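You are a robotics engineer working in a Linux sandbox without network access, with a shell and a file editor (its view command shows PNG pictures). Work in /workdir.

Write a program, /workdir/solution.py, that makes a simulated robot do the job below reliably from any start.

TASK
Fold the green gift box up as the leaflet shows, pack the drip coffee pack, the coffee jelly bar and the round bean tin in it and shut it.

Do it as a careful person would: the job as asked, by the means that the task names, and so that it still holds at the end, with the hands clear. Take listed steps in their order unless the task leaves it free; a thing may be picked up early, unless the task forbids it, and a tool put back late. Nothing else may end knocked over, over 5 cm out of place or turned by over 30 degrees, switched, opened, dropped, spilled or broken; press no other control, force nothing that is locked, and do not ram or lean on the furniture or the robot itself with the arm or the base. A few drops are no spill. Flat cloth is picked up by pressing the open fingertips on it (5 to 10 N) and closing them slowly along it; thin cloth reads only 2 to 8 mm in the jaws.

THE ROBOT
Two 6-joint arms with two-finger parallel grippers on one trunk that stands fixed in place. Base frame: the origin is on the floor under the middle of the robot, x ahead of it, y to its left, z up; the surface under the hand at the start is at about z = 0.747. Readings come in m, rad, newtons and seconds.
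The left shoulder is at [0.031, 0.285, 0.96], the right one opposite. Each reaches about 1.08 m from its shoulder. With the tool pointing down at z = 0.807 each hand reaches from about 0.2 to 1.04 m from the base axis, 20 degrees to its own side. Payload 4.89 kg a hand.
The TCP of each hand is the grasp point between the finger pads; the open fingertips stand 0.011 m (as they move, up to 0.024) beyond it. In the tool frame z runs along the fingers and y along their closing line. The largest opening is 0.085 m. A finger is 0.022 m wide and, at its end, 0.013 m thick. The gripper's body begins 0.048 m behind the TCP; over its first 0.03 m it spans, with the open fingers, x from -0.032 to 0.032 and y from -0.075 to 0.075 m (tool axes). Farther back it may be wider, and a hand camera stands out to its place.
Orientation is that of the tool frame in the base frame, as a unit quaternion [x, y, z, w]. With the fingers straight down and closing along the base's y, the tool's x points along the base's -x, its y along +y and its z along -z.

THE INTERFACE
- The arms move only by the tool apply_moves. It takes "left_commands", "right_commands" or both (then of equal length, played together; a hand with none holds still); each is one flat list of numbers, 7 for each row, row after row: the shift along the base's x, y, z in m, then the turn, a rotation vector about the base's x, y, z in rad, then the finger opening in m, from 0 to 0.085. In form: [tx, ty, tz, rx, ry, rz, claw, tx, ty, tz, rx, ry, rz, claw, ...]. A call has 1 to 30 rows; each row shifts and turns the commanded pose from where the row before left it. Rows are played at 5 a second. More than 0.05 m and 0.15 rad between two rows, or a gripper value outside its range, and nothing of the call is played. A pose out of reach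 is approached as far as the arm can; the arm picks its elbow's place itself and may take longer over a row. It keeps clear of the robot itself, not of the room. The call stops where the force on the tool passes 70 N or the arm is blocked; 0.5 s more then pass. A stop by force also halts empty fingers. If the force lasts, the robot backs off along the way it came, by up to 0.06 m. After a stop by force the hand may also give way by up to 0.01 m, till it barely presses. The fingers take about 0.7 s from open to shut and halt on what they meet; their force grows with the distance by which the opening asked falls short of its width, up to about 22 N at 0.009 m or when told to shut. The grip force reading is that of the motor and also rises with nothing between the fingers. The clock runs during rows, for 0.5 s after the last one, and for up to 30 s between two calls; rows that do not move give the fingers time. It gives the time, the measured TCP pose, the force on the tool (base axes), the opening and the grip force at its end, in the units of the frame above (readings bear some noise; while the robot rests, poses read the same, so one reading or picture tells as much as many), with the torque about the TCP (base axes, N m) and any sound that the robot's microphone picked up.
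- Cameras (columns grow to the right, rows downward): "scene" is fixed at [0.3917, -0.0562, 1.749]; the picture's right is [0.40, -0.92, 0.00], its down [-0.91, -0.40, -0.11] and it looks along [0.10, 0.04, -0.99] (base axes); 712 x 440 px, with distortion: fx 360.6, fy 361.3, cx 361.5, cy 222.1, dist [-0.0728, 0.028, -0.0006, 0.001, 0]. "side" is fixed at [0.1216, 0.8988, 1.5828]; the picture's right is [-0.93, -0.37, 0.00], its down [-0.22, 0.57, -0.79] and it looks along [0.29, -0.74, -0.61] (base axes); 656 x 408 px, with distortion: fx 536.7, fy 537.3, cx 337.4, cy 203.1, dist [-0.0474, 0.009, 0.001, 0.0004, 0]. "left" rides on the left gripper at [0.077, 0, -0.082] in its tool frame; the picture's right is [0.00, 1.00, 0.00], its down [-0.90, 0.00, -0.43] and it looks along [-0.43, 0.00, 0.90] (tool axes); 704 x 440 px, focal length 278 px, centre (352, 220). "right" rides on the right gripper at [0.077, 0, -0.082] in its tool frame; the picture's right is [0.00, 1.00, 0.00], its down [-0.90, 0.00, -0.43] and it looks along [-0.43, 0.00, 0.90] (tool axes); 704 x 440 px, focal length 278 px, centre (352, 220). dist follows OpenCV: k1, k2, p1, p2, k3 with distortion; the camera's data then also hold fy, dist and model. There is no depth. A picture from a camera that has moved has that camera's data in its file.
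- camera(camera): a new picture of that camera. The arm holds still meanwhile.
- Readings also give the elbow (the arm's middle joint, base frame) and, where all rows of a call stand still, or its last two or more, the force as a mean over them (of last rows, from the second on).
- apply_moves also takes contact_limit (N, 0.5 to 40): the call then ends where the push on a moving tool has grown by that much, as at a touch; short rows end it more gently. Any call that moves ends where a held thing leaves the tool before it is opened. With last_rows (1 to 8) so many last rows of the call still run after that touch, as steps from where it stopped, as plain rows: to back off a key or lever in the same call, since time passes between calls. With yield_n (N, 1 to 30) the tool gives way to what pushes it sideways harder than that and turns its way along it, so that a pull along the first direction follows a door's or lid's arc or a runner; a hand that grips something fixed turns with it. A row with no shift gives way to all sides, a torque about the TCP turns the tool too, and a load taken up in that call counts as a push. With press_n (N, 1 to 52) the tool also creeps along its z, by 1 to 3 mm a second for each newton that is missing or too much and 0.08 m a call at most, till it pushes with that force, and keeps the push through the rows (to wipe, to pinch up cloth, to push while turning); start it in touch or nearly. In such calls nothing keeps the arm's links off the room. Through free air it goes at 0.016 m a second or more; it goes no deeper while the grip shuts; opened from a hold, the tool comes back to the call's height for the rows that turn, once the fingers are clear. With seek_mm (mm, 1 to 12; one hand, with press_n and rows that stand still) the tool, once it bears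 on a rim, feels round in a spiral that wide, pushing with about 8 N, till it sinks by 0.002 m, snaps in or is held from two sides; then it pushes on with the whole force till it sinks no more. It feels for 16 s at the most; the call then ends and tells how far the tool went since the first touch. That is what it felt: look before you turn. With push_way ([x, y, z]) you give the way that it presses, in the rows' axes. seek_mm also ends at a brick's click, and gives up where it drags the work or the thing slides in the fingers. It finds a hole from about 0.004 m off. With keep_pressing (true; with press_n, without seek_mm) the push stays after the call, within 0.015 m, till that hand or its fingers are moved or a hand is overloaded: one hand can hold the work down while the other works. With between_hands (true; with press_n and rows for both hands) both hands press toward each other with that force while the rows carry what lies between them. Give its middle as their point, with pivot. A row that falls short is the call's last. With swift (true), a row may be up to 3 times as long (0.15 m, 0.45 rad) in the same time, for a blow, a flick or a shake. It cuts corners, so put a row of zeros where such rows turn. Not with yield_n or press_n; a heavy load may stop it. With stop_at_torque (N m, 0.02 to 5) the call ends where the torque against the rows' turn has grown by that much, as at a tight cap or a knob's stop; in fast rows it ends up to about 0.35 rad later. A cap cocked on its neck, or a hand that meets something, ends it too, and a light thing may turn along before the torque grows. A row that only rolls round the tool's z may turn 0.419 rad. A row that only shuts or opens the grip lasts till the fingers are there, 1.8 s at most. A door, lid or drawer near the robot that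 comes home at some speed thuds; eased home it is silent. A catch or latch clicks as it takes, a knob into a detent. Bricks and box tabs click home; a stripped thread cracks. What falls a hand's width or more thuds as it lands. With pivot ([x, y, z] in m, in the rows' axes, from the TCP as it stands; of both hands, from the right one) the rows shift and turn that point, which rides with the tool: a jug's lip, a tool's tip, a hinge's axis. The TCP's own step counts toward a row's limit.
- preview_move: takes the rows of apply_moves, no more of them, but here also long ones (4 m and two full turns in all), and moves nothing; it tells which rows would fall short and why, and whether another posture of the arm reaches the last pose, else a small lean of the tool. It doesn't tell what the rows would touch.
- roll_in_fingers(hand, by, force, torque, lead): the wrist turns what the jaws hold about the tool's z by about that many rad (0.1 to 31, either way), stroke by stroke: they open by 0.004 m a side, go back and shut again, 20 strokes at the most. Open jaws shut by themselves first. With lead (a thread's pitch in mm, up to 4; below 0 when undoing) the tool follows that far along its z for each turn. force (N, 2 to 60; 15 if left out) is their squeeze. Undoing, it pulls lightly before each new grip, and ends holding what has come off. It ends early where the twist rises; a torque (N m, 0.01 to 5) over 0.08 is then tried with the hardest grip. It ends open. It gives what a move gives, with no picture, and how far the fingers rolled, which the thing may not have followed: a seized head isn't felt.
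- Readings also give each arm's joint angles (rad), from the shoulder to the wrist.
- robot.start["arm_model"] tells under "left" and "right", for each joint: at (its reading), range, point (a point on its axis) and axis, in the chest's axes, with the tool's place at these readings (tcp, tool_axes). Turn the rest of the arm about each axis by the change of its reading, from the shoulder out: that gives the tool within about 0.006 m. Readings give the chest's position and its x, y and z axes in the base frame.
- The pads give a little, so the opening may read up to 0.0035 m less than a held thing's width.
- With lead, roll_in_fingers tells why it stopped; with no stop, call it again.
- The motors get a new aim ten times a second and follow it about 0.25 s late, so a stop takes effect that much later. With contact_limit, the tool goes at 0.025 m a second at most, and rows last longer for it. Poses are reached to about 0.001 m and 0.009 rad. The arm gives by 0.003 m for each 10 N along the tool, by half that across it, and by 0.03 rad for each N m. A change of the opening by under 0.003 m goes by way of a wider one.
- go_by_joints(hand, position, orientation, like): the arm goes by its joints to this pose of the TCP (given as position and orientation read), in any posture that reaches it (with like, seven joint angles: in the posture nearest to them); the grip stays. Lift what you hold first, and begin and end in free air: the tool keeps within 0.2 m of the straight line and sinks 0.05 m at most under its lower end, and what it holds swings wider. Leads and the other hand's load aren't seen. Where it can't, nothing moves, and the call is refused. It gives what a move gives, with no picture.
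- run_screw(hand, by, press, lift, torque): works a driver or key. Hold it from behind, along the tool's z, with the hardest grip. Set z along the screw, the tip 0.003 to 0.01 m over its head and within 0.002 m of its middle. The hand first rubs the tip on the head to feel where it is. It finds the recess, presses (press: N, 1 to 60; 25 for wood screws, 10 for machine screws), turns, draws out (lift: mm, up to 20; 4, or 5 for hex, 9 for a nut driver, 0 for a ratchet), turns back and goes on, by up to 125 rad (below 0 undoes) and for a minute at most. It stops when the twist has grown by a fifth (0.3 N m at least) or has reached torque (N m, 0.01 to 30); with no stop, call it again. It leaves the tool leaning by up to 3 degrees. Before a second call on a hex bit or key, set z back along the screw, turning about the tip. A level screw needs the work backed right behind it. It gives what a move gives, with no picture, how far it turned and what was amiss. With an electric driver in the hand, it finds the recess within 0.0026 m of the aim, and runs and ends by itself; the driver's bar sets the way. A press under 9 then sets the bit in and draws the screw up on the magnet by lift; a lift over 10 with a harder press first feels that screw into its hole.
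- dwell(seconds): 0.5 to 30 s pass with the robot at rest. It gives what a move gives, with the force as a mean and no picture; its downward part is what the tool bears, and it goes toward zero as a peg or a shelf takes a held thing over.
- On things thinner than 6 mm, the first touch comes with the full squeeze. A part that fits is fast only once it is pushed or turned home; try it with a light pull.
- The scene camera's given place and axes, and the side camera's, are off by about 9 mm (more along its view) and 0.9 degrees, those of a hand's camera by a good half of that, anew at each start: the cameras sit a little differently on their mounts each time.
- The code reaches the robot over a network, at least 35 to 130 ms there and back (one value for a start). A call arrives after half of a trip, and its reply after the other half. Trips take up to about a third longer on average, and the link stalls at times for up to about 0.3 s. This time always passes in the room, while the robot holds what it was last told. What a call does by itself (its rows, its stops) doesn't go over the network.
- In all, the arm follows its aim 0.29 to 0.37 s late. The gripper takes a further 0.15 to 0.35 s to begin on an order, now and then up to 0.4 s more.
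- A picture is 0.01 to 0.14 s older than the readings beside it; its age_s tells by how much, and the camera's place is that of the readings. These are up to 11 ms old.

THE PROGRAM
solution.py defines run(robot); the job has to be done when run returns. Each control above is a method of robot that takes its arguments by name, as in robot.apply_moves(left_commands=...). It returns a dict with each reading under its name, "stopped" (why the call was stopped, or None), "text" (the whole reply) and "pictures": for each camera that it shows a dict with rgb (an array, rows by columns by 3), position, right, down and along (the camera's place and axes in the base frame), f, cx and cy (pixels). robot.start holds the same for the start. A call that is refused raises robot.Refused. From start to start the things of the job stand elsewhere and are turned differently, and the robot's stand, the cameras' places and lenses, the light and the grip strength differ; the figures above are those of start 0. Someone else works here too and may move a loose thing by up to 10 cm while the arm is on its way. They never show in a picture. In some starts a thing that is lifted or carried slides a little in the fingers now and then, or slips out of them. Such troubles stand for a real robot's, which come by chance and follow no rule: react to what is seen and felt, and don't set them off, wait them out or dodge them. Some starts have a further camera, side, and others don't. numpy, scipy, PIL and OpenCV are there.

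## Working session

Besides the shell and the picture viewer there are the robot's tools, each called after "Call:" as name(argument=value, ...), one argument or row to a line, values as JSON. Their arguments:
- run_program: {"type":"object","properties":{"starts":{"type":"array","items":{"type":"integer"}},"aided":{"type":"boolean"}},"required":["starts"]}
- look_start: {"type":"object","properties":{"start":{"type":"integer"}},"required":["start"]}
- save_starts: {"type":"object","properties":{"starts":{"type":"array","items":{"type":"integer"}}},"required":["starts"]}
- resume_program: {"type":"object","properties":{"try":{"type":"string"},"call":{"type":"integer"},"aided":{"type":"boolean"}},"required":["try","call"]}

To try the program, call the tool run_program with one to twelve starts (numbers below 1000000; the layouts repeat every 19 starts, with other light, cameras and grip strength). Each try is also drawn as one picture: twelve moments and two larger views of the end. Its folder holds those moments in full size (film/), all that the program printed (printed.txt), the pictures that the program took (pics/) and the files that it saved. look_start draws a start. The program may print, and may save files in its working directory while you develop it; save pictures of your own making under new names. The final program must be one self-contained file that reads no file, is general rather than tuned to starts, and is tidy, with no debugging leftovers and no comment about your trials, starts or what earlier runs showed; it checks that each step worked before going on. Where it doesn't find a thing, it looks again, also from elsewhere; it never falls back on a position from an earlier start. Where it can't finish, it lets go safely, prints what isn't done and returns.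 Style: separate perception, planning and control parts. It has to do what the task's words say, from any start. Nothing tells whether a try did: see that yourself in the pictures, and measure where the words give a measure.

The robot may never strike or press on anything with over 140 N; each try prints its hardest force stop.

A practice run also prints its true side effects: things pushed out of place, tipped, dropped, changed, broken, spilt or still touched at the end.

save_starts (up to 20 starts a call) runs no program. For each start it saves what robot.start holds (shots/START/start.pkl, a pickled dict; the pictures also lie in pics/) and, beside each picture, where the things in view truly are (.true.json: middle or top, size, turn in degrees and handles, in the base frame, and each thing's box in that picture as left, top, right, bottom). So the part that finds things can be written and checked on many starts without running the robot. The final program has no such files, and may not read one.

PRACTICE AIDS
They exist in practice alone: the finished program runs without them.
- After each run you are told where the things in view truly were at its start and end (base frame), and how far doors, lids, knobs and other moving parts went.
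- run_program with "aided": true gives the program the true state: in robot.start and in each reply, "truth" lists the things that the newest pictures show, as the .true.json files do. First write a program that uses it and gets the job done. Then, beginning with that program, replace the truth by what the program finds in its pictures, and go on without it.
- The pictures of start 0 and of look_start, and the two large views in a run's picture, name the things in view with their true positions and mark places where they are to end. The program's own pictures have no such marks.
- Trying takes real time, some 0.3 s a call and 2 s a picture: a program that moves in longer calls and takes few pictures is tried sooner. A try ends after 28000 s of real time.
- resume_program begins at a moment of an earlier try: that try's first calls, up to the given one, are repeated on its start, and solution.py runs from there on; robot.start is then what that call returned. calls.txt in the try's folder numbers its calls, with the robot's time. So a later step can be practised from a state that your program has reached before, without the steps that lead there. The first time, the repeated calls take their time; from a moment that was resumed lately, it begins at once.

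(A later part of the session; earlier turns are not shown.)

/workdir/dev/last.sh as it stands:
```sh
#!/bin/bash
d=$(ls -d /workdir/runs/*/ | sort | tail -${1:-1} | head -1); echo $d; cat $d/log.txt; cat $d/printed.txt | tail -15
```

```bash
cd /workdir; cat dev/lib1.py dev/lib2.py dev/model.py
```

```text
import numpy as np, json
from scipy.spatial.transform import Rotation as R
np.set_printoptions(precision=4,suppress=True,linewidth=200)
A=lambda *a: np.array(a,float)
rad=np.radians
HANDS=('left','right')
TIP=0.024
def unit(v): v=np.array(v,float); return v/np.linalg.norm(v)
def frame(z,x):
    z=unit(z); x=np.array(x,float); x=unit(x-z*(x@z)); return R.from_matrix(np.c_[x,np.cross(z,x),z])
class P:
    def __init__(s,tip,rot,w=0.0): s.tip=np.array(tip,float); s.rot=rot; s.w=w
    @property
    def tcp(s): return s.tip-s.rot.apply([0,0,TIP])
    def sh(s,d,w=None): return P(s.tip+np.array(d),s.rot,s.w if w is None else w)
    def turn(s,rv,about=None):
        r=R.from_rotvec(rv); c=s.tip if about is None else np.array(about)
        return P(c+r.apply(s.tip-c),r*s.rot,s.w)
def mix(a,b,t):
    return P(a.tip+(b.tip-a.tip)*t,R.from_rotvec((b.rot*a.rot.inv()).as_rotvec()*t)*a.rot,b.w)
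class Bot:
    def __init__(s,robot):
        s.robot=robot; s.r=robot.start; s.cmd={h:s.meas(h) for h in HANDS}; s.verbose=False
        for h in HANDS: s.cmd[h].w=0.0 if s.cmd[h].w<0.004 else min(0.085,s.cmd[h].w)
        s.truth={}; s.note(s.r)
    def note(s,r):
        for t in r.get('truth',[]) or []: s.truth[t['name'].replace('green gift box ','').replace('green gift box','floor')]=t
    def meas(s,h):
        rot=R.from_quat(s.r[h+'_orientation']); return P(np.array(s.r[h+'_position'])+rot.apply([0,0,TIP]),rot,s.r[h+'_width'])
    def force(s,h): return np.array(s.r[h+'_force'])
    def move(s,left=None,right=None,v=0.22,om=0.7,hold=0,**kw):
        paths={h:(p if isinstance(p,list) else [p]) for h,p in zip(HANDS,(left,right)) if p is not None}
        m=max(len(p) for p in paths.values()); seq={h:[s.cmd[h]] for h in paths}
        for i in range(m):
            n=1
            for h,p in paths.items():
                a=seq[h][-1]; b=p[min(i,len(p)-1)]; ang=(b.rot*a.rot.inv()).magnitude()
                n=max(n,int(np.ceil(max((np.linalg.norm(b.tip-a.tip)+ang*TIP*(v>0.15))/(v*0.2),ang/(om*0.2))-1e-6)))
            for h,p in paths.items():
                a=seq[h][-1]; b=p[min(i,len(p)-1)]
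                seq[h]+= [mix(a,b,(k+1)/n) for k in range(n)]
        for h in seq: seq[h]+=[seq[h][-1]]*hold
        N=len(next(iter(seq.values())))-1
        for k in range(0,N,30):
            args={}
            for h,q in seq.items():
                q=q[k:k+31]
                args[h+'_commands']=[float(x) for a,b in zip(q,q[1:]) for x in [*(b.tcp-a.tcp),*(b.rot*a.rot.inv()).as_rotvec(),b.w]]
            s.r=s.robot.apply_moves(**args,**kw); s.note(s.r)
            for h,q in seq.items(): s.cmd[h]=q[min(k+30,N)]
            if s.r['stopped'] or 'press_n' in kw or 'out of reach' in s.r['text']:
                for h in seq:
                    w=s.cmd[h].w; s.cmd[h]=s.meas(h); s.cmd[h].w=w
            if s.r['stopped']:
                if 'as much as was asked' not in s.r['stopped']: print('STOP',s.r['stopped'])
                break
        for l in s.r['text'].split('\n'):
            if l.split(':')[0].split('_')[0] not in('t','left','right','chest position','chest axes','stops so far') and 'joints allow' not in l and 'as much as was asked' not in l: print('   >>',l[:300])
        if 'out of reach' in s.r['text']: raise SystemExit('reach')
        return s.r['stopped']
    def cam(s,c):
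        r=s.robot.camera(camera=c); s.note(r); return r['pictures'][c]
    def show(s,tag,names=(),hands=HANDS):
        f=s.truth.get('floor',{})
        ab=lambda n:''.join(w[0] for w in n.split()) if ' ' in n else n
        print(f"{tag} {s.r['t']:.0f}",' '.join(f"{h[0].upper()} e{((s.meas(h).tip-s.cmd[h].tip)*1000).round().astype(int)} F{s.force(h).round().astype(int)}" for h in hands),'y',f.get('yaw'),f.get('tilt'),' '.join(f"{ab(n)}={s.truth[n]['now']:.0f}" for n in names if n in s.truth))
class Box:
    def __init__(s,c,ang): s.c=A(c[0],c[1],0.747); s.R=R.from_rotvec([0,0,ang]); s.ang=ang
    def p(s,u,v,z): return s.c+s.R.apply([u,v,z])
    def d(s,u,v,z): return s.R.apply([u,v,z])
    def P(s,tip,z=(0,0,-1),x=(-1,0,0),w=0.0): return P(s.p(*tip),s.R*frame(z,x),w)
def truebox(b):
    f=b.truth['floor']; ang=rad(f['yaw']+90)
    for n in('tuck flap','lid'):
        if n in b.truth and abs(b.truth[n]['now'])<1 and abs(b.truth.get('back wall',{'now':0})['now'])<1:
            d=np.array(b.truth[n]['centre'])-f['centre']; ang=np.arctan2(d[1],d[0]); break
    return Box(f['centre'],ang)
import builtins
_log=open('log.txt' if not __import__('os').path.exists('NOTES.md') else '/tmp/log.txt','a')
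def print(*a): builtins.print(*a,file=_log,flush=True)
exec(open('/workdir/dev/lib1.py').read())
deg=np.degrees
def ext(w): return float(np.interp(w,[0,0.02,0.04,0.06,0.085],[0.024,0.024,0.0225,0.019,0.011]))
def Rv(ax,d): return R.from_rotvec(unit(ax)*rad(d))
U,V,Z=A(1,0,0),A(0,1,0),A(0,0,1)
SG={'left':1,'right':-1}; OTHER={'left':'right','right':'left'}
def pad(B,pt,rot,w,side=None):
    """pose with the inner bottom edge of the finger on side (box dir) at pt (box coords); rot in box frame"""
    r=B.R*rot; p=B.p(*pt)
    if side is not None:
        y=r.apply([0,1,0]); p=p-y*np.sign(y@B.d(*side))*w/2
    return P(p+r.apply([0,0,TIP-ext(w)]),r,w)
def hold(b,B,h,pt,rot,f=15,w=0.0):
    H=pad(B,pt,rot,w)
    b.move(**{h:[H.sh([0,0,0.1]),H.sh([0,0,0.002])]})
    b.move(**{h:b.cmd[h]},hold=7,press_n=f,push_way=[0,0,-1],keep_pressing=True)
def snap(b,*c):
    for x in c: b.cam(x)
def loc(B,p): return B.R.inv().apply(p-B.c)
D=frame((0,0,-1),(-1,0,0))
def go(b,h,p,**k): return b.move(**{h:p},**k)
def sync(b,h):
    w=b.cmd[h].w; b.cmd[h]=b.meas(h); b.cmd[h].w=w
def hold(b,B,h,pt,rot,f=15,w=0.0,up=0.1):
    H=pad(B,pt,rot,w)
    go(b,h,[H.sh([0,0,up]),H.sh([0,0,0.012])]); go(b,h,H.sh([0,0,0.002]),v=0.05)
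    go(b,h,b.cmd[h],hold=5,press_n=f,push_way=[0,0,-1],keep_pressing=True)
def release(b,h,up=0.025):
    go(b,h,b.cmd[h].sh([0,0,up]),hold=1); sync(b,h)
def arcpt(hinge,d,r,t): return A(*hinge)-A(*d)*r*np.cos(rad(t))+Z*r*np.sin(rad(t))
def touch_edge(b,B,h,edge,d,rot,gap=0.004,up=0.08):
    d=A(*d); p=A(*edge)-d*(0.011+gap)
    go(b,h,[pad(B,p+Z*up,rot,0),pad(B,p+Z*0.012,rot,0)]); go(b,h,pad(B,p+Z*0.003,rot,0),v=0.05)
    go(b,h,b.cmd[h],hold=5,press_n=4); z0=loc(B,b.meas(h).tip)
    go(b,h,b.cmd[h].sh([0,0,-0.0007]),hold=5,press_n=7,push_way=list(B.d(*d))); print('down',z0,'edge',loc(B,b.meas(h).tip),b.force(h))
    return b.cmd[h]
def edge_arc(B,st,d,L,pts):
    d=A(*d); return [st.sh(B.d(*(d*(L-r*np.cos(rad(t)))+Z*r*np.sin(rad(t))))) for t,r in pts]
def two_stage(B,st,d,L):
    s1=edge_arc(B,st,d,L,[(0,L-0.0012),(8,L-0.0015),(18,L-0.002),(30,L-0.002),(42,L-0.002)])
    rel=edge_arc(B,st,d,L,[(42,L+0.008),(20,L+0.008),(2,L+0.004)])
    s2=edge_arc(B,st,d,L,[(2,L-0.0015),(12,L-0.002),(24,L-0.003),(36,L-0.003),(48,L-0.004),(58,L-0.006)])
    return s1,rel,s2
def jump(b,h,p):
    b.r=b.robot.go_by_joints(hand=h,position=list(map(float,p.tcp)),orientation=list(map(float,p.rot.as_quat())),like=list(b.r[h+'_joint angles'])); b.note(b.r)
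    b.cmd[h]=P(p.tip,p.rot,b.cmd[h].w)
def dwell(b,t):
    b.r=b.robot.dwell(seconds=t); b.note(b.r)
exec(open('/workdir/dev/lib2.py').read().replace("_log=open('log.txt','a')",""))
import builtins; print=builtins.print
import cv2
def mir(p,su=1,sv=1): return [(u*su,v*sv) for u,v in p]
def sym(p): return p+mir(p,1,-1)[::-1]
EAR=[(.058,.0885),(.058,.135),(.061,.1385),(.103,.1385),(.1185,.113),(.1185,.0885)]
WING=[(.1225,.0825),(.125,.096),(.134,.110),(.148,.122),(.166,.134),(.206,.134),(.227,.0825)]
PAN={'floor':(None,None,None,sym([(-.056,.0905),(.056,.0905)])),
 'front':('floor',(-.056,0),(0,1),sym([(-.056,.0885),(-.1195,.0885),(-.1195,.011),(-.111,.007),(-.1085,0)])),
 'back':('floor',(.056,0),(0,-1),sym([(.056,.0885),(.12,.0885)])),
 'lid':('back',(.12,0),(0,-1),sym([(.12,.0825),(.23,.0825)])),
 'tuck':('lid',(.23,0),(0,-1),sym([(.23,.076),(.267,.076),(.277,.073),(.284,.066),(.2865,.056)]))}
for n,s in(('L',1),('R',-1)):
    PAN[n+'fe']=('front',(0,s*.0885),(s,0),mir(EAR,-1,s)); PAN[n+'be']=('back',(0,s*.0885),(s,0),mir(EAR,1,s))
    PAN[n+'wing']=('lid',(0,s*.0825),(s,0),mir(WING,1,s))
    PAN[n+'out']=('floor',(0,s*.0905),(s,0),mir([(-.0545,.0905),(.0545,.0905),(.0545,.1545),(-.0545,.1545)],1,s))
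    PAN[n+'top']=(n+'out',(0,s*.1545),(s,0),mir([(-.052,.1545),(.052,.1545),(.052,.1595),(-.052,.1595)],1,s))
    PAN[n+'in']=(n+'top',(0,s*.1595),(s,0),mir([(-.052,.1595),(.052,.1595),(.0505,.2205),(-.0505,.2205)],1,s))
def frames(ang):
    F={}
    for n,(par,pt,ax,poly) in PAN.items():
        if par is None: F[n]=(np.eye(3),A(0,0,.00075)); continue
        r=Rv((*ax,0),ang.get(n,0)).as_matrix(); p=A(*pt,0); M,t=F[par]
        F[n]=(M@r,M@(p-r@p)+t)
    return F
def _samples(poly,st=.003):
    poly=np.array(poly); lo,hi=poly.min(0),poly.max(0)
    g=[(u,v) for u in np.arange(lo[0],hi[0],st) for v in np.arange(lo[1],hi[1],st) if cv2.pointPolygonTest(np.float32(poly*1000),(u*1000,v*1000),False)>0]
    for a,b in zip(poly,np.roll(poly,-1,0)): g+=[tuple(a+(b-a)*t) for t in np.linspace(0,1,int(np.linalg.norm(b-a)/.002)+2)]
    return np.c_[np.array(g),np.zeros(len(g))]
SAMP={n:_samples(p[3]) for n,p in PAN.items()}
def hand_boxes(w):
    e=TIP-ext(w); B={}
    for s,n in((1,'+'),(-1,'-')):
        y=lambda a,b: sorted((s*a,s*b))
        B['tip'+n]=((-.011,.011),y(w/2,w/2+.0065),(e,e+.038)); B['fin'+n]=((-.011,.011),y(w/2,w/2+.013),(e+.007,e+.044))
        B['knu'+n]=((-.014,.014),y(w/2,min(.075,w/2+.031)),(e+.044,.075))
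    B['link']=((-.0195,.0195),(-.075,.075),(.061,.1)) ; B['body']=((-.037,.037),(-.045,.045),(.085,.3))
    B['cam']=((.037,.095),(-.025,.025),(.095,.16)); B['box']=((-.06,-.037),(-.03,.03),(.105,.16))
    return B
def clear(p,ang,thr=.004,skip=()):
    """p in box frame (origin at table). returns {panel:(part,mm)}"""
    F=frames(ang); out={}; Rm=p.rot.as_matrix(); HB=hand_boxes(p.w)
    for n,(M,t) in F.items():
        if n in skip: continue
        q=(SAMP[n]@M.T+t-p.tip)@Rm; q[:,2]*=-1
        for k,b in HB.items():
            b=np.array(b); d=np.maximum(b[:,0]-q,q-b[:,1]); sd=(np.linalg.norm(np.maximum(d,0),axis=1)+np.minimum(d.max(1),0)).min()-.00075
            if sd<thr and not(k[:3] in('tip','fin') and n in out and out[n][1]<=sd*1000) and (n not in out or sd*1000<out[n][1]): out[n]=(k,round(sd*1000,1))
    for k,b in HB.items():
        c=A(*[(x,y,-l) for x in b[0] for y in b[1] for l in b[2]])@Rm.T+p.tip
        if c[:,2].min()<thr and ('table' not in out or c[:,2].min()*1000<out['table'][1]): out['table']=(k,round(c[:,2].min()*1000,1))
    return ' '.join(f'{n}:{k}{d:+}' for n,(k,d) in out.items())
B0=Box((0,0),0); B0.c=A(0,0,0)
def minclear(p,ang,skip=()):
    F=frames(ang); Rm=p.rot.as_matrix(); HB=hand_boxes(p.w); best=1
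    q=np.vstack([SAMP[n]@M.T+t for n,(M,t) in F.items() if n not in skip]); q=(q[np.linalg.norm(q-p.tip,axis=1)<.2]-p.tip)@Rm; q[:,2]*=-1
    for k,b in HB.items():
        b=np.array(b); d=np.maximum(b[:,0]-q,q-b[:,1]); best=min(best,(np.linalg.norm(np.maximum(d,0),axis=1)+np.minimum(d.max(1),0)).min()-.00075)
        c=A(*[(x,y,-l) for x in b[0] for y in b[1] for l in b[2]])@Rm.T+p.tip; best=min(best,c[:,2].min())
    return best
def ori(s,out,fwd,roll): return Rv(V,-fwd)*Rv(U,-s*out)*Rv(Z,-s*roll)*D
```

```bash
cd /workdir; cat dev/steps.py dev/steps2.py
```

```text
exec(open('/workdir/dev/lib2.py').read())
def resync(b,h): sync(b,h); jump(b,h,b.cmd[h])
def release(b,h,up=0.03):
    go(b,h,b.cmd[h].sh([0,0,up])); resync(b,h)
def tb(b):
    snap(b,'scene'); f=b.truth['floor']; ang=rad(f['yaw']+90)
    for n1,n2 in(('left wall top','right wall top'),('left outer wall','right outer wall')):
        if n1 in b.truth and n2 in b.truth:
            d=np.array(b.truth[n1]['pivot'])-b.truth[n2]['pivot']; a=np.arctan2(-d[0],d[1])
            if abs(a-ang)<rad(0.7): ang=a; break
    return Box(f['centre'],ang)
def ang(b,n): return b.truth[n]['now']
def edge_lift(b,h,edge,d,L,rot,N,top=0.044,ff=1.4):
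    for i in range(5):
        B=tb(b); a=sum(ang(b,n) for n in N); print('angle',a)
        if a>13: return B
        d=A(*d); st=touch_edge(b,B,h,edge,d,rot,up=0.05 if i else 0.1)
        arc=[st.sh(B.d(*(d*ff*(L-np.sqrt(L*L-z*z))+Z*z))) for z in np.arange(0.0055,top+1e-6,0.0055)]
        go(b,h,arc,hold=7,press_n=8,push_way=list(B.d(*d))); b.show('lift',N,[h])
        go(b,h,pad(B,A(*edge)-d*0.025+Z*0.05,rot,0)); resync(b,h)
    raise SystemExit('lift failed')
def front(b):
    N=['front wall','back wall','lid']
    B=tb(b); h='left'; o='right'; s=1; v0=0.035
    go(b,h,pad(B,(-0.135,v0+0.1,0.2),D,0))
    hold(b,B,o,(0.035,v0-0.01,0.006),Rv(V,15)*Rv(U,30)*D,f=22)
    B=edge_lift(b,h,(-0.12,v0,0),U,0.062,D,N[:1])
    at=lambda r,t: pad(B,arcpt((-0.056,v0,0),U,r,t)-U*0.011,D,0)
    go(b,h,[at(0.072,4),at(0.064,4)]+[at(r,t) for r,t in((0.057,12),(0.057,25),(0.057,38),(0.055,52),(0.048,68),(0.045,85),(0.045,100))],v=0.1,hold=8); b.show('up',N)
    assert ang(b,'front wall')>80
    go(b,h,b.cmd[h].sh(B.d(-0.03,0,0.06))); resync(b,h); b.show('free',N)
    base=Rv(U,-s*30)*frame((0,0,-1),(0,-s,0))
    def flip(phi,psi,w=0.0,r0=0.03):
        f=rad(phi); r=0.112+0.002*min(1,phi/30)
        c=A(0.056-r*np.cos(f),v0,r*np.sin(f)+0.00075); rr=Rv(V,phi+psi-90)
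        return pad(B,c+rr.apply([0,0,r0-0.00075]),rr*base,w)
    go(b,h,[flip(0,70,0.06,0.09),flip(0,70,0.06,0.03)])
    go(b,h,flip(0,70),hold=3); b.show('pinch',N); assert b.r['left_width']>0.0008
    go(b,h,flip(0,90))
    release(b,o)
    go(b,o,b.cmd[o].sh(B.d(0,-0.15,0.1)))
    hold(b,B,o,(0.215,-0.055,0.0095),Rv(V,12)*Rv(U,45)*frame((0,0,-1),V))
    go(b,h,[flip(p,max(90-p,0)) for p in (10,20,30,45,60,75,90,105,120,130,136)],v=0.15); dwell(b,9); snap(b,'scene'); b.show('flip',N+['right front ear','right outer wall'])
    go(b,h,[flip(p,0) for p in (120,105,90)]); b.show('back',N)
    release(b,o); go(b,o,b.cmd[o].sh(B.d(0,-0.2,0.1)))
    go(b,h,[flip(p,90-p) for p in (75,60,45,30,15,0)],v=0.15); snap(b,'scene'); b.show('back',N)
    go(b,h,[flip(0,p) for p in (105,120,136.5)],v=0.1); dwell(b,9); b.show('over',N)
    go(b,h,[flip(0,p) for p in (120,105,90)],v=0.1)
    go(b,h,flip(0,90,0.05),hold=2)
    go(b,h,flip(0,90,0.05,0.14)); snap(b,'scene'); b.show('free',N)
def ear_path(B,s,e,th,top=130,z=0.02,r=0.034):
    """e=-1 front, +1 back; th wall angle"""
    t=rad(th); n=A(-e*np.sin(t),0,np.cos(t)); out=[]
    for om in (-18,0,22,45,67,90,110,top):
        w=rad(om); nrm=-n*np.cos(w)+V*s*np.sin(w)
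        c=A(e*(0.056+z/np.tan(t)),s*0.0885,z); dirn=A(-e*np.sin(w),s*np.cos(w),0)
        m=unit(nrm*A(1,1,0)); dirn=np.cross(Z,m); dirn*=np.sign(dirn@A(-e*np.sin(w),s*np.cos(w),0))
        sup=0.011*abs(m[0])+0.0065*abs(m[1])+0.00075
        if om<0: out.append(pad(B,A(e*(0.056+0.062*np.cos(t)+0.022),s*(0.0885+r),z),D,0))
        else: out.append(pad(B,c+dirn*r+m*sup,D,0))
    return out
def ears(b,h):
    s=SG[h]; o=OTHER[h]; B=tb(b); N=['front wall','back wall',h+' front ear',h+' back ear',h+' lid wing']
    go(b,h,pad(B,(-0.05,s*0.25,0.2),D,0))
    go(b,o,pad(B,(0,-s*0.1,0.18),Rv(U,s*35)*D,0))
    hold(b,B,o,(-0.005,-s*0.03,0.0055),Rv(V,-5)*Rv(U,s*35)*D)
    for e,nm in((-1,'front wall'),(1,'back wall')):
        p=ear_path(B,s,e,ang(b,nm)); k=len(p)
        p=[q.turn(B.d(*(U*-s*rad(l))),None) for q,l in zip(p,np.linspace(45 if e>0 else 15,15,k))]
        go(b,h,[p[0].sh(B.d(0,s*0.06,0.1)),p[0].sh(B.d(0,s*0.04,0.01)),p[0]])
        go(b,h,p[1:],v=0.1); dwell(b,5); snap(b,'scene'); b.show('ear',N)
        go(b,h,[p[-2],p[-3],p[-4].sh(B.d(0,s*0.01,0.01)),p[-4].sh(B.d(-e*0.02,s*0.06,0.08))]); b.show('free',N,[h])
def raise_side(b,h):
    s=SG[h]; B=tb(b); N=['front wall','back wall']+[h+x for x in(' front ear',' back ear',' outer wall',' wall top',' inner wall')]
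    d=-V*s; rot=frame((0,0,-1),d); L=0.063
    B=edge_lift(b,h,(0,s*0.222,0),d,L,rot,N[-3:])
    def at(r,t,l):
        rr=Rv(U,-s*l)*rot; return pad(B,arcpt((0,s*0.0905,0),d,r,t)-rr.apply([0.011,0,0]),rr,0)
    go(b,h,[at(0.15,8,25),at(0.14,3.5,25),at(0.125,4,25),at(0.112,12,28),at(0.10,18,34),at(0.085,18,40),at(0.078,28,42),at(0.072,42,42)],v=0.1); b.show('mid',N,[h])
    go(b,h,[at(0.055,60,40),at(0.047,75,35),at(0.047,91,30)],v=0.1); dwell(b,5); snap(b,'scene'); b.show('up',N,[h])
    go(b,h,[at(0.047,70,35),at(0.06,45,42),at(0.14,20,42)]); resync(b,h); b.show('free',N,[h])
def roll(b,h,w=0.03,u=-0.008):
    s=SG[h]; B=tb(b); N=['front wall','back wall']+[h+x for x in(' front ear',' back ear',' outer wall',' wall top',' inner wall')]
    def at(g,w=w,dv=0,dz=0):
        a=min((w-0.006)/2/np.cos(rad(g/2)),0.044); l=90-g/2
        return pad(B,A(u,s*(0.0915+dv),0.066-a+dz),Rv(U,-s*min(l,55))*D,w,V*s)
    go(b,h,[at(70,dv=0.1,dz=0.04),at(70,dv=0.07,dz=-0.01)])
    go(b,h,[at(70,dv=0.03,dz=-0.004),at(70)],v=0.08); snap(b,'scene'); b.show('g70',N,[h])
    go(b,h,[at(90),at(110)],v=0.08); b.show('g110',N,[h])
    go(b,h,[at(130),at(150)],v=0.08); snap(b,'scene'); b.show('g150',N,[h])
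    G=pad(B,(u,s*0.0885,0.022),D,0.016)
    go(b,h,G,v=0.03,hold=2); b.show('near',N,[h]); print(b.r[h+'_width'])
    go(b,h,pad(B,(u,s*0.088,0.022),D,0),hold=4); snap(b,'scene',OTHER[h]); b.show('shut',N,[h]); print(b.r[h+'_width'])
exec(open('/workdir/dev/steps.py').read())
FING=A(*[(sx*0.011,sy*y,-l) for sx in(-1,1) for sy in(-1,1) for y,l in((0.0065,0),(0.013,0.008),(0.013,0.04))])
def support(rot,m): return float((rot.apply(FING)@-m).max())
def pinch_pose(B,h,psi=80,w=0.0,r=0.03,v=0.035,lean=30):
    s=SG[h]; rr=Rv(V,psi-90); base=Rv(U,-s*lean)*frame((0,0,-1),(0,-s,0))
    return pad(B,A(-0.056,s*v,0.00075)+rr.apply([0,0,r]),rr*base,w)
def grab_front(b,h,psi=80):
    B=tb(b)
    go(b,h,[pinch_pose(B,h,psi,0.04,0.15),pinch_pose(B,h,psi,0.04,0.08)]); go(b,h,pinch_pose(B,h,psi,0.04),v=0.1)
    go(b,h,pinch_pose(B,h,psi),hold=3); assert b.r[h+'_width']>0.0008
def let_front(b,h):
    p=b.cmd[h]; go(b,h,p.sh([0,0,0],0.04),hold=2); go(b,h,[p.sh([0,0,0.07],0.04),p.sh([0,SG[h]*0.12,0.15],0.04)])
def ear_pose(B,s,e,th,om,rot,hh=0.02,r=0.036):
    t=rad(th); w=rad(om); a=A(e*np.cos(t),0,np.sin(t)); n=A(-e*np.sin(t),0,np.cos(t))
    d=s*V*np.cos(w)+n*np.sin(w); m=-n*np.cos(w)+s*V*np.sin(w)
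    return pad(B,A(e*0.056,s*0.0885,0.00075)+a*hh+d*r+m*(support(rot,m)+0.00075),rot,0)
def ears(b,h):
    s=SG[h]; B=tb(b); N=['front wall','back wall',h+' front ear',h+' back ear',h+' lid wing']
    go(b,h,pad(B,(-0.05,s*0.22,0.2),D,0))
    for e,nm in((-1,'front wall'),(1,'back wall')):
        oms=(-25,0,22,45,67,90,112,135); th=ang(b,nm)
        leans=(15,)*8 if e<0 else (45,45,42,38,32,26,20,15)
        p=[ear_pose(B,s,e,th,om,Rv(U,-s*l)*D) for om,l in zip(oms,leans)]
        go(b,h,[p[0].sh(B.d(0,s*0.06,0.1)),p[0].sh(B.d(0,s*0.04,0.01)),p[0]])
        go(b,h,p[1:5],v=0.1); snap(b,'scene'); b.show('mid',N,[h])
        go(b,h,p[5:],v=0.1); dwell(b,7); snap(b,'scene'); b.show('ear',N,[h])
        go(b,h,[p[-2],p[-3],p[-4].sh(B.d(0,s*0.01,0.01)),p[-4].sh(B.d(-e*0.02,s*0.06,0.08))]); b.show('free',N,[h])
def raise_side(b,h):
    s=SG[h]; o=OTHER[h]; B=tb(b); N=['front wall','back wall']+[h+x for x in(' front ear',' back ear',' outer wall',' wall top',' inner wall')]
    d=-V*s; rot=frame((0,0,-1),d); held=b.cmd[o]
    def at(r,t,l):
        rr=Rv(U,-s*l)*rot; return pad(B,arcpt((0,s*0.0905,0),d,r,t)-rr.apply([0.011,0,0]),rr,0)
    go(b,h,[at(0.2,35,45),at(0.16,5,45)])
    go(b,o,held.turn(B.d(*U)*s*rad(7),B.p(0,-s*0.0905,0)),v=0.1); snap(b,'scene'); b.show('tilt',N,[h])
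    go(b,h,[at(0.14,6,45),at(0.12,8,45)],v=0.1)
    go(b,o,held,v=0.1); b.show('under',N,[h])
    go(b,h,[at(0.10,13,45),at(0.085,18,45),at(0.078,28,45),at(0.072,42,42)],v=0.1); b.show('mid',N,[h])
    go(b,h,[at(0.055,60,40),at(0.047,75,35),at(0.047,91,30)],v=0.1); dwell(b,5); snap(b,'scene'); b.show('up',N,[h])
    go(b,h,[at(0.047,70,35),at(0.06,45,42),at(0.14,20,42)]); b.show('free',N,[h])
def raise_side(b,h):
    s=SG[h]; o=OTHER[h]; B=tb(b); N=['front wall','back wall']+[h+x for x in(' front ear',' back ear',' outer wall',' wall top',' inner wall')]
    d=-V*s; rot=frame((0,0,-1),d); held=b.cmd[o]
    def at(r,t,l):
        rr=Rv(U,-s*l)*rot; return pad(B,arcpt((0,s*0.0905,0),d,r,t)-rr.apply([0.011,0,0]),rr,0)
    go(b,h,[at(0.2,35,45),at(0.16,7,45)])
    go(b,o,held.turn(B.d(*U)*s*rad(8),B.p(0,-s*0.0905,0)),v=0.1); b.show('tilt',N,[h])
    go(b,h,[at(0.14,8,45),at(0.12,10,45)],v=0.1)
    go(b,o,held,v=0.1); b.show('under',N,[h])
    go(b,h,[at(0.10,14,45),at(0.085,20,45),at(0.078,28,45),at(0.072,42,42)],v=0.1); b.show('mid',N,[h])
    go(b,h,[at(0.055,60,40),at(0.047,75,35),at(0.047,91,30)],v=0.1); dwell(b,5); snap(b,'scene'); b.show('up',N,[h])
    go(b,h,[at(0.047,70,35),at(0.06,45,42),at(0.14,20,42)]); b.show('free',N,[h])
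def roll(b,h,u=-0.008):
    s=SG[h]; B=tb(b); N=['front wall','back wall']+[h+x for x in(' front ear',' back ear',' outer wall',' wall top',' inner wall')]
    at=lambda v,z,w=0.042: pad(B,A(u,s*v,z),D,w,-V*s)
    go(b,h,[at(0.24,0.12),at(0.205,0.085)])
    go(b,h,[at(0.18,0.085),at(0.145,0.105),at(0.11,0.115)],v=0.08); b.show('a',N,[h])
    go(b,h,[at(0.085,0.112),at(0.065,0.098),at(0.055,0.08)],v=0.08); b.show('b',N,[h])
    go(b,h,[at(0.055,0.06)],v=0.05); snap(b,'scene'); b.show('c',N,[h])
    go(b,h,[at(0.058,0.045,0.036)],v=0.05); b.show('d',N,[h])
    go(b,h,[at(0.064,0.03,0.029)],v=0.05); snap(b,'scene',OTHER[h]); b.show('e',N,[h])
    go(b,h,[at(0.072,0.02,0.02)],v=0.03,hold=2); b.show('f',N,[h]); print(b.r[h+'_width'])
    go(b,h,[at(0.082,0.02,0.01),at(0.088,0.02,0)],v=0.03,hold=4); snap(b,'scene',OTHER[h]); b.show('shut',N,[h]); print(b.r[h+'_width'])
def square(b,h,w=0.068,lean=12):
    s=SG[h]; B=tb(b); N=['front wall','back wall','lid',h+' front ear',h+' back ear',h+' lid wing']
    rot=Rv(U,-s*lean)*frame((0,0,-1),s*V)
    at=lambda u,z: pad(B,(u,s*0.093,z),rot,w)
    go(b,h,[pad(B,(-0.02,s*0.17,0.22),D,w),at(0,0.2),at(0.02,0.1),at(0.033,0.078)]); go(b,h,at(0.033,0.069),v=0.05)
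    go(b,h,b.cmd[h],hold=5,press_n=4); snap(b,'scene'); b.show('on',N,[h]); print(loc(B,b.meas(h).tip))
    for i in range(3):
        go(b,h,b.cmd[h].sh(B.d(-0.012,0,0)),v=0.02,hold=3,press_n=5,push_way=[0,0,-1]); b.show('drag',N,[h]); print(loc(B,b.meas(h).tip),b.r[h+'_moment'])
    go(b,h,b.cmd[h],hold=8,press_n=12,push_way=[0,0,-1],keep_pressing=True); snap(b,'scene',OTHER[h]); b.show('held',N,[h]); print(loc(B,b.meas(h).tip),b.r[h+'_moment'])
def ori(s,out,fwd,roll): return Rv(V,-fwd)*Rv(U,-s*out)*Rv(Z,-s*roll)*D
def ears(b,h):
    s=SG[h]; B=tb(b); N=['front wall','back wall',h+' front ear',h+' back ear',h+' lid wing']
    go(b,h,pad(B,(-0.05,s*0.22,0.2),D,0))
    for e,nm in((-1,'front wall'),(1,'back wall')):
        th=ang(b,nm)
        if e<0: p=[ear_pose(B,s,e,th,om,ori(s,15,0,0),0.024) for om in(-25,0,22,45,67,90,112,135)]
        else: p=[ear_pose(B,s,e,th,om,ori(s,o,f,r),hh) for om,o,f,r,hh in((-15,43,0,90,.04),(0,40,0,90,.034),(22,40,5,75,.026),(45,38,12,50,.022),(67,32,20,25,.022),(90,25,25,5,.022),(112,18,25,0,.022),(135,15,25,0,.022))]
        go(b,h,[p[0].sh(B.d(0,s*0.07,0.09)),p[0].sh(B.d(0,s*0.045,0.015)),p[0]])
        go(b,h,p[1:5],v=0.1); b.show('mid',N,[h])
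        go(b,h,p[5:],v=0.1); dwell(b,7); b.show('ear',N,[h])
        go(b,h,[p[-2],p[-3],p[-3].sh(B.d(0,s*0.02,0.005)),p[-3].sh(B.d(-0.02,s*0.06,0.07))]); snap(b,'scene'); b.show('free',N,[h])
def roll(b,h,u=-0.006):
    s=SG[h]; B=tb(b); N=['front wall','back wall']+[h+x for x in(' front ear',' back ear',' outer wall',' wall top',' inner wall',' lid wing')]
    at=lambda v,z,w=0.042: pad(B,A(u,s*v,z),ori(s,0,8,0),w,-V*s)
    go(b,h,[at(0.24,0.14),at(0.205,0.085)])
    go(b,h,[at(0.18,0.085),at(0.145,0.105),at(0.11,0.115),at(0.085,0.112),at(0.065,0.098),at(0.055,0.08),at(0.055,0.06)],v=0.08); snap(b,'scene'); b.show('c',N,[h])
    go(b,h,[at(0.058,0.045,0.036)],v=0.05); b.show('d',N,[h])
    go(b,h,[at(0.064,0.03,0.029)],v=0.05); b.show('e',N,[h])
    go(b,h,[at(0.072,0.018,0.02)],v=0.03,hold=2); b.show('f',N,[h]); print(b.r[h+'_width'])
    go(b,h,[at(0.080,0.014,0.012)],v=0.03,hold=2); b.show('g',N,[h]); print(b.r[h+'_width'])
    go(b,h,[at(0.084,0.014,0.008)],v=0.03,hold=3); snap(b,OTHER[h]); b.show('h',N,[h]); print(b.r[h+'_width'])
    go(b,h,[at(0.0865,0.014,0.003)],v=0.03,hold=3); snap(b,'scene',OTHER[h]); b.show('shut',N,[h]); print(b.r[h+'_width'])
    go(b,h,at(0.074,0.014,0.03),hold=2); go(b,h,[at(0.074,0.09,0.03),at(0.15,0.17,0.03)]); snap(b,'scene',h); b.show('end',N,[h])
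def clear_up(b,h): go(b,h,b.cmd[h].sh([0,SG[h]*0.03,0.11]))
```

```bash
cd /workdir; cat dev/steps3.py dev/reach.py dev/cam.py dev/l.sh
```

```text
exec(open('/workdir/dev/steps2.py').read())
LN=['back wall','lid','tuck flap','left lid wing','right lid wing']
def pack(b,h,name,wid,v,push=None,depth=0.015):
    snap(b,'scene','left','right'); B=tb(b); t=b.truth[name]; c=A(*t['centre']); a=rad(t['yaw']); a=(a-B.ang+np.pi/2)%np.pi-np.pi/2+B.ang
    if 'tin' in name: a=B.ang
    G=Box(c,a); top=t['size'][2]; z=top-depth; w=min(0.085,wid+0.025)
    go(b,h,[pad(G,(0,0,0.18),D,w),pad(G,(0,0,0.04),D,w)]); go(b,h,pad(G,(0,0,z+ext(wid)-ext(w)),D,w),v=0.1)
    p=b.cmd[h]; go(b,h,p.sh([0,0,0],0.0),hold=3); print(name,t['size'],b.r[h+'_width'])
    at=lambda v,z,w=0.0: P(pad(B,(0,v,z),D,wid).tip,B.R*D,w)
    go(b,h,[b.cmd[h].sh([0,0,0.14]),at(v,0.14),at(v,z+0.02)]); print(b.force(h))
    go(b,h,at(v,z+0.001),v=0.04,contact_limit=4); print(loc(B,b.meas(h).tip))
    go(b,h,b.cmd[h].sh([0,0,0],wid+0.005),hold=2); go(b,h,b.cmd[h].sh([0,0,0.035]),v=0.1)
    if push is not None:
        s=np.sign(push); f=lambda v,z: pad(B,(0,v-s*(wid/2+0.013),z),D,0)
        go(b,h,[f(v-s*0.004,0.045),f(v-s*0.004,0.006)],v=0.1); go(b,h,f(push,0.006),v=0.05); go(b,h,[f(push-s*0.003,0.006),f(push-s*0.003,0.05)],v=0.1)
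    go(b,h,[b.cmd[h].sh([0,0,0.1]),pad(B,(-0.05,SG[h]*0.25,0.22),D,0.085)]); resync(b,h); snap(b,'scene'); print(name,loc(B,A(*b.truth[name]['centre'])),b.truth[name]['yaw']-deg(B.ang))
HG=A(0.0594,0,0.0647)
def lidax(phi): f=rad(phi); return A(-np.sin(f),0,np.cos(f)),A(-np.cos(f),0,-np.sin(f))
def tuck_pinch(B,h,phi=-4,tau=0,w=0.0,r=0.03,lean=25):
    s=SG[h]; a,n=lidax(phi); rr=Rv(V,-(phi+tau))
    return pad(B,HG+a*0.11+V*s*0.03+rr.apply([0,0,r]),rr*Rv(U,-s*lean)*frame((0,0,-1),(0,s,0)),w)
def wing_pose(B,s,phi,om,r=0.036,d=0.068,lean=50):
    a,n=lidax(phi); w=rad(om); rot=ori(s,lean,0,90); m=-n*np.cos(w)+s*V*np.sin(w)
    return pad(B,HG+a*d+s*V*0.0825+(s*V*np.cos(w)+n*np.sin(w))*r+m*(support(rot,m)+0.00075),rot,0)
def park(b,B,h): return pad(B,(-0.03,SG[h]*0.25,0.25),D,0)
def wing(b,h,tuck=False):
    s=SG[h]; o=OTHER[h]; B=tb(b)
    go(b,o,[park(b,B,o).sh([0,0,0.05]),tuck_pinch(B,o,w=0.07,r=0.1),tuck_pinch(B,o,w=0.07)]); go(b,o,tuck_pinch(B,o),hold=3); print(b.r[o+'_width'])
    p=[wing_pose(B,s,-4,om) for om in(-20,0,22,45,67,90,110)]
    go(b,h,[park(b,B,h),p[0].sh(B.d(0,s*0.06,0.02)),p[0]]); go(b,h,p[1:],v=0.1); dwell(b,3); snap(b,'scene'); b.show('wing',LN)
    go(b,h,[p[-2],p[-3],p[-4].sh(B.d(0,s*0.02,0)),p[-4].sh(B.d(0,s*0.08,0.03))])
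    if tuck:
        go(b,o,[tuck_pinch(B,o,f,t) for f,t in((-6,25),(-10,50),(-14,75),(-18,100),(-20,115))],v=0.12); dwell(b,4); snap(b,'scene'); b.show('tuck',LN)
        go(b,o,[tuck_pinch(B,o,f,t) for f,t in((-15,95),(-8,65))],v=0.12)
    a=(-8,65) if tuck else (-4,0)
    go(b,o,tuck_pinch(B,o,*a,w=0.05),hold=2); go(b,o,[tuck_pinch(B,o,*a,w=0.05,r=0.1),park(b,B,o)]); snap(b,'scene'); b.show('free',LN)
def enter(b):
    B=tb(b); two=lambda q,**k: b.move(*[[wing_pose(B,SG[h],*x).sh(B.d(0,SG[h]*dv,0)) for *x,dv in q] for h in HANDS],**k)
    two([(-4,50,0.07),(-4,50,0.012)])
    two([(-4,50,0),(-4,67,0),(-4,85,0),(-4,102,0)],v=0.06); b.show('in',LN)
    two([(f,102,0) for f in(8,20,32)],v=0.06); snap(b,'scene'); b.show('32',LN)
    two([(f,100,0) for f in(40,48)],v=0.06); dwell(b,5); snap(b,'scene'); b.show('48',LN)
    two([(48,85,0.004),(48,80,0.07)],v=0.1); snap(b,'scene'); b.show('free',LN)
    b.move(*[park(b,B,h) for h in HANDS])
def lid_finger(B,h,phi,gap=0,d=0.075):
    s=SG[h]; a,n=lidax(phi); rot=ori(s,30,0,90)
    return pad(B,HG+a*d+s*V*0.04-n*(support(rot,-n)+0.00075+gap),rot,0)
def tuck_finger(B,h,phi,tau,gap=0,r=0.033):
    s=SG[h]; a,n=lidax(phi); t,m=lidax(phi+tau); rot=Rv(Z,-s*35)*Rv(V,-55)*frame((0,0,-1),(1,0,0))
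    rot=ori(s,35,45,0)
    return pad(B,HG+a*0.11+t*r+s*V*0.025-m*(support(rot,-m)+0.00075+gap),rot,0)
def shut(b):
    B=tb(b); h,o=HANDS; f0=ang(b,'lid')+ang(b,'back wall')-90; t0=ang(b,'tuck flap')
    b.move([tuck_finger(B,h,f0,t0,0.06),tuck_finger(B,h,f0,t0,0.008)],[lid_finger(B,o,f0,0.05),lid_finger(B,o,f0,0.008)])
    two=lambda q,**k: b.move([tuck_finger(B,h,f,t,0,r) for f,t,r in q],[lid_finger(B,o,f) for f,t,r in q],**k)
    two([(f0,t0,0.033),(f0,85,0.033),(max(f0,40),105,0.033),(48,118,0.033)],v=0.06); snap(b,'scene'); b.show('48',LN)
    two([(56,117,0.032),(63,114,0.029),(69,108,0.022)],v=0.05); snap(b,'scene'); b.show('69',LN)
    go(b,h,[b.cmd[h].sh(B.d(-0.03,0,0.01)),park(b,B,h)])
    go(b,o,[lid_finger(B,o,f) for f in(78,87)],v=0.05); go(b,o,b.cmd[o],hold=5,press_n=5,push_way=[0,0,-1],keep_pressing=True); dwell(b,8); b.show('down',LN)
    release(b,o); go(b,o,park(b,B,o)); snap(b,'scene'); b.show('free',LN); dwell(b,10); snap(b,'scene'); b.show('free',LN)
import numpy as np
def reach(h,tcp,rot):
    """returns (shoulder-wrist distance [max .815], joint5, joint6)"""
    M=rot.as_matrix(); p=np.array(tcp,float); x,z=M[:,0].copy(),M[:,2].copy()
    if h=='left':
        m=np.array([1,-1,1]); p=p*m; x=x*m; z=z*m
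    W=p-0.242*z-np.array([0.06,-0.42,0.96]); r=np.hypot(W[0],W[1])
    q1=np.arctan2(W[1],W[0])-np.arcsin(0.134/r); n=np.array([-np.sin(q1),np.cos(q1),0]); e=np.array([np.cos(q1),np.sin(q1),0])
    a5=np.cross(z,n); a5/=np.linalg.norm(a5)   # outward for tool down
    w1=W-0.1*a5; d=np.hypot(w1@e,w1[2])
    q5=np.arccos(z@n); q6=np.arctan2(np.cross(-a5,x)@z,-a5@x)
    return round(d,3),round(q5,2),round(q6,2)
import json,numpy as np,cv2
from PIL import Image
def load(p):
    c=json.load(open(p.replace('.png','.json')))
    c={k:(np.array(v) if isinstance(v,list) else v) for k,v in c.items()}
    c['rgb']=np.array(Image.open(p).convert('RGB')); return c
def ray(c,u,v):
    return c['right']*(u-c['cx'])/c['f']+c['down']*(v-c['cy'])/c.get('fy',c['f'])+c['along']
def onz(c,u,v,z=0.747):
    d=ray(c,u,v); return c['position']+d*(z-c['position'][2])/d[2]
#!/bin/bash
/workdir/dev/last.sh $1 | sed 's/left /L/g; s/right /R/g; s/ wall=/=/g; s/  */ /g; s/\[ /[/g; s/ \]/]/g' | sed -E "s/box \[[^]]*\]/box/" | cut -c1-230
```

View /workdir/runs/029_start15/film.png

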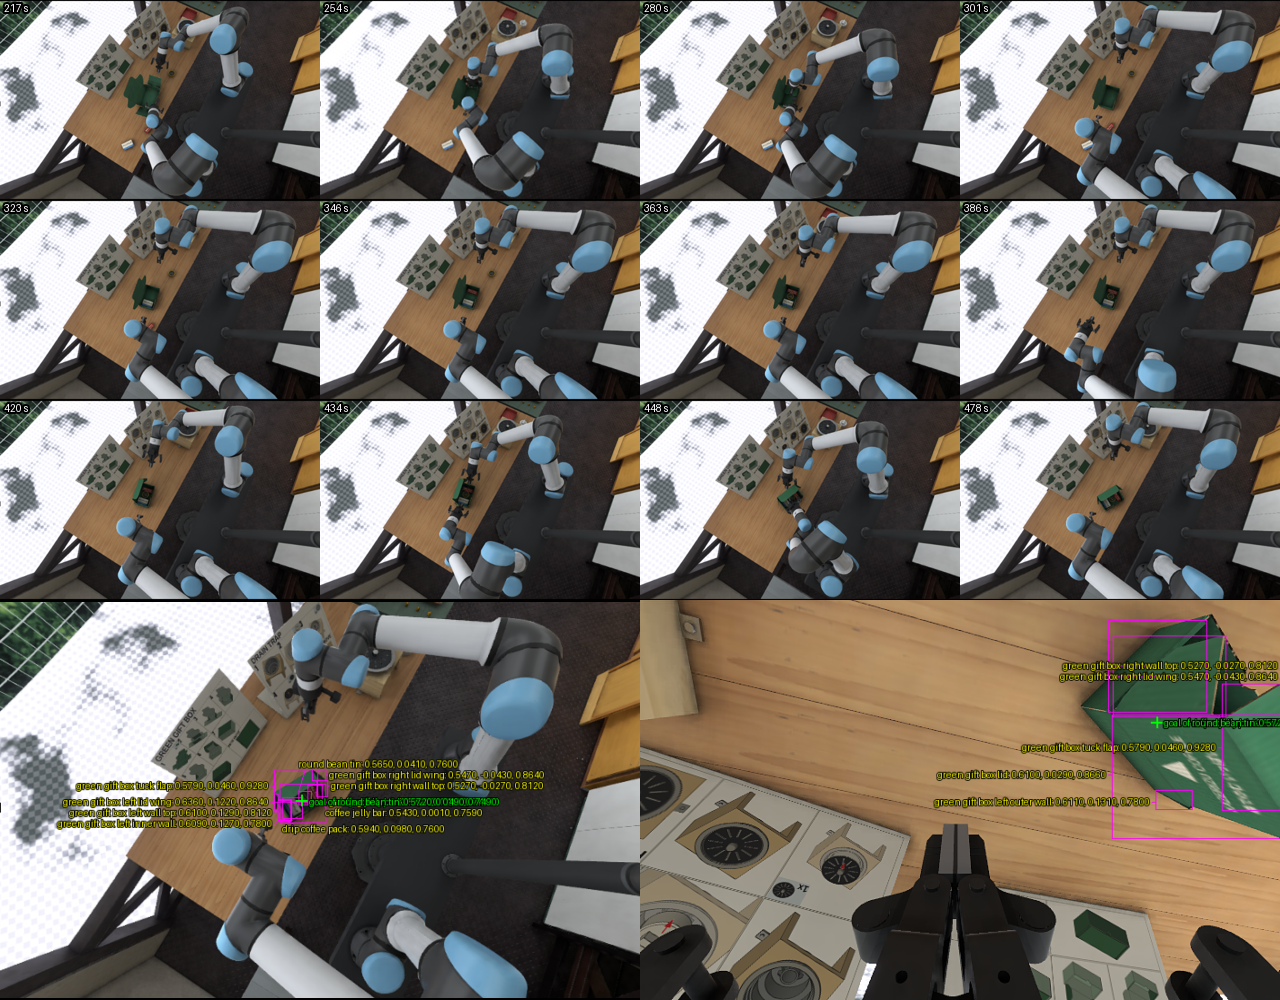

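```bash
cd /workdir; dev/l.sh | grep -v "hardest press" | head -80; wc -l runs/029_start15/calls.txt; awk 'NR>=146' runs/029_start15/calls.txt | cut -c1-90 | head -100
```

```text
/workdir/runs/029_start15/
c 280 R e[-1 0 0] F[0 0 1] y -78.0 0 fw=89 bw=84 rfe=90 rbe=90 row=90 rwt=87 riw=16 rlw=-1
d 282 R e[0 0 0] F[-1 0 1] y -78.0 0 fw=89 bw=84 rfe=90 rbe=90 row=90 rwt=92 riw=36 rlw=-1
e 283 R e[-1 0 1] F[0 1 1] y -78.0 0 fw=89 bw=84 rfe=90 rbe=90 row=90 rwt=94 riw=55 rlw=-1
f 285 R e[-1 0 1] F[0 0 0] y -78.0 0 fw=89 bw=84 rfe=90 rbe=90 row=90 rwt=96 riw=69 rlw=-1
0.0195
g 286 R e[-1 2 4] F[-3 2 8] y -78.0 0 fw=89 bw=84 rfe=90 rbe=89 row=89 rwt=85 riw=85 rlw=-1
0.0146
STOP stopped in row 4 (Rhand): the held thing Lthe tool; the commanded pose is now the measured one
 >> stopped in row 4 (Rhand): the held thing Lthe tool; the commanded pose is now the measured one
h 288 R e[0 0 0] F[0 0 0] y -78.0 0 fw=89 bw=84 rfe=90 rbe=90 row=90 rwt=81 riw=98 rlw=-1
0.0076
shut 290 R e[0 0 0] F[1 0 0] y -78.0 0 fw=89 bw=84 rfe=90 rbe=90 row=90 rwt=83 riw=97 rlw=-1
0.0064
end 293 R e[-1 0 1] F[0 0 0] y -78.0 0 fw=89 bw=84 rfe=90 rbe=90 row=90 rwt=83 riw=96 rlw=-1
dict_keys(['stopped', 'text', 't', 'left_position', 'left_orientation', 'left_force', 'left_moment', 'left_width', 'left_grasp_force', 'left_joint angles', 'left_elbow', 'right_position', 'right_orientation', 'right_force', 'right
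drip coffee pack [0.085, 0.052, 0.022] 0.0512
[0.1 0.2 -0.3]
[0.0006 0.0142 0.0045]
drip coffee pack [0.0029 0.0506 0.013] -182.35828505931764
coffee jelly bar [0.09, 0.032, 0.02] 0.0317
[0.4 -0.2 -0.5]
[-0.0014 -0.0294 0.0063]
coffee jelly bar [-0.0035 -0.0596 0.012] -183.05078488340956
round bean tin [0.055, 0.055, 0.022] 0.055
[0.6 0.4 -0.4]
[0.0005 -0.0113 0.0196]
round bean tin [-0.0004 -0.0112 0.013] 9.708651237133381
0.0021
wing 379 L e[0 0 0] F[0 1 1] R e[0 1 0] F[1 -3 0] y -77.0 0 bw=85 lid=0 tf=-0 llw=108 rlw=-1
free 386 L e[0 1 0] F[0 0 0] R e[-1 -1 0] F[0 -1 1] y -77.0 0 bw=84 lid=1 tf=0 llw=61 rlw=-1
0.0021
wing 403 L e[0 1 0] F[0 1 0] R e[0 0 0] F[0 -2 0] y -78.0 0 bw=85 lid=0 tf=1 llw=61 rlw=110
STOP stopped in row 14 (Lhand): the arm was blocked (forearm on something outside); the commanded pose is now the measured one
 >> the Lforearm leant on something, up to 82 N
 >> stopped in row 14 (Lhand): the arm was blocked (forearm on something outside); the commanded pose is now the measured one
tuck 413 L e[0 0 0] F[0 1 0] R e[0 1 0] F[0 1 1] y -78.0 1 bw=90 lid=6 tf=85 llw=61 rlw=61
 >> the Lforearm leant on something, up to 23 N
free 420 L e[0 0 -1] F[0 0 0] R e[0 1 0] F[0 0 0] y -77.0 0 bw=91 lid=2 tf=47 llw=61 rlw=61
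in 426 L e[1 1 -1] F[-1 3 0] R e[1 0 0] F[2 -3 -1] y -77.0 0 bw=91 lid=2 tf=47 llw=112 rlw=120
32 428 L e[1 1 0] F[0 1 0] R e[0 1 0] F[1 -1 0] y -77.0 0 bw=91 lid=2 tf=47 llw=96 rlw=99
48 434 L e[1 0 0] F[0 -1 0] R e[0 1 0] F[0 0 0] y -77.0 0 bw=91 lid=2 tf=47 llw=62 rlw=64
free 436 L e[1 1 -1] F[0 1 0] R e[0 0 0] F[1 0 1] y -77.0 0 bw=91 lid=2 tf=47 llw=62 rlw=64
 >> heard: click, click, click, click
48 446 L e[1 0 0] F[0 1 1] R e[0 1 1] F[1 0 2] y -102.0 0 bw=91 lid=19 tf=130 llw=60 rlw=63
69 448 L e[2 0 0] F[0 0 -1] R e[0 0 1] F[1 0 1] y -112.0 0 bw=91 lid=12 tf=67 llw=60 rlw=63
down 462 L e[1 0 0] F[0 0 1] R e[0 0 -15] F[1 -1 0] y -118.0 0 bw=91 lid=8 tf=67 llw=60 rlw=63
free 467 L e[1 0 0] F[0 0 0] R e[0 0 -1] F[0 0 1] y -118.0 0 bw=91 lid=7 tf=67 llw=60 rlw=63
free 478 L e[1 0 0] F[0 0 0] R e[0 0 -1] F[0 0 0] y -118.0 0 bw=91 lid=7 tf=67 llw=60 rlw=63
276 runs/029_start15/calls.txt
146 261.3 s camera
147 261.4 s camera
148 263.3 s apply_moves
149 264.1 s go_by_joints
150 267.6 s apply_moves
151 267.7 s camera
152 271.4 s apply_moves
153 272.7 s apply_moves
154 274.1 s apply_moves
155 274.2 s camera
156 275.9 s apply_moves
157 279.8 s apply_moves
158 279.8 s camera
159 281.6 s apply_moves
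160 283.3 s apply_moves
161 284.8 s apply_moves
162 286.0 s apply_moves
163 288.0 s apply_moves
164 288.1 s camera
165 289.6 s apply_moves
166 289.6 s camera
167 289.7 s camera
168 291.0 s apply_moves
169 292.6 s apply_moves
170 292.7 s camera
171 292.7 s camera
172 294.1 s apply_moves
173 295.7 s apply_moves
174 297.6 s apply_moves
175 300.7 s apply_moves
176 300.7 s camera
177 300.8 s camera
178 300.9 s camera
179 300.9 s camera
180 303.6 s apply_moves
181 304.7 s apply_moves
182 306.8 s apply_moves
183 310.9 s apply_moves
184 312.3 s apply_moves
185 314.2 s apply_moves
186 315.3 s apply_moves
187 317.0 s apply_moves
188 318.5 s apply_moves
189 319.9 s apply_moves
190 322.4 s apply_moves
191 323.3 s go_by_joints
192 323.4 s camera
193 323.4 s camera
194 323.5 s camera
195 323.6 s camera
196 323.6 s camera
197 326.9 s apply_moves
198 328.0 s apply_moves
199 330.1 s apply_moves
200 334.0 s apply_moves
201 335.4 s apply_moves
202 337.1 s apply_moves
203 338.2 s apply_moves
204 339.7 s apply_moves
205 341.2 s apply_moves
206 342.7 s apply_moves
207 345.4 s apply_moves
208 346.3 s go_by_joints
209 346.3 s camera
210 346.4 s camera
211 346.4 s camera
212 346.5 s camera
213 346.5 s camera
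214 348.6 s apply_moves
215 349.7 s apply_moves
216 351.8 s apply_moves
217 355.3 s apply_moves
218 356.6 s apply_moves
219 358.4 s apply_moves
220 359.5 s apply_moves
221 362.0 s apply_moves
222 362.9 s go_by_joints
223 362.9 s camera
224 363.0 s camera
225 367.1 s apply_moves
226 369.2 s apply_moves
227 373.3 s apply_moves
228 375.4 s apply_moves
229 378.9 s dwell
230 379.0 s camera
231 380.7 s apply_moves
232 382.0 s apply_moves
233 385.5 s apply_moves
234 385.5 s camera
235 385.6 s camera
236 391.7 s apply_moves
237 393.2 s apply_moves
238 397.1 s apply_moves
239 399.2 s apply_moves
240 402.7 s dwell
241 402.8 s camera
242 404.4 s apply_moves
243 408.0 s apply_moves
244 412.6 s dwell
245 412.6 s camera
```

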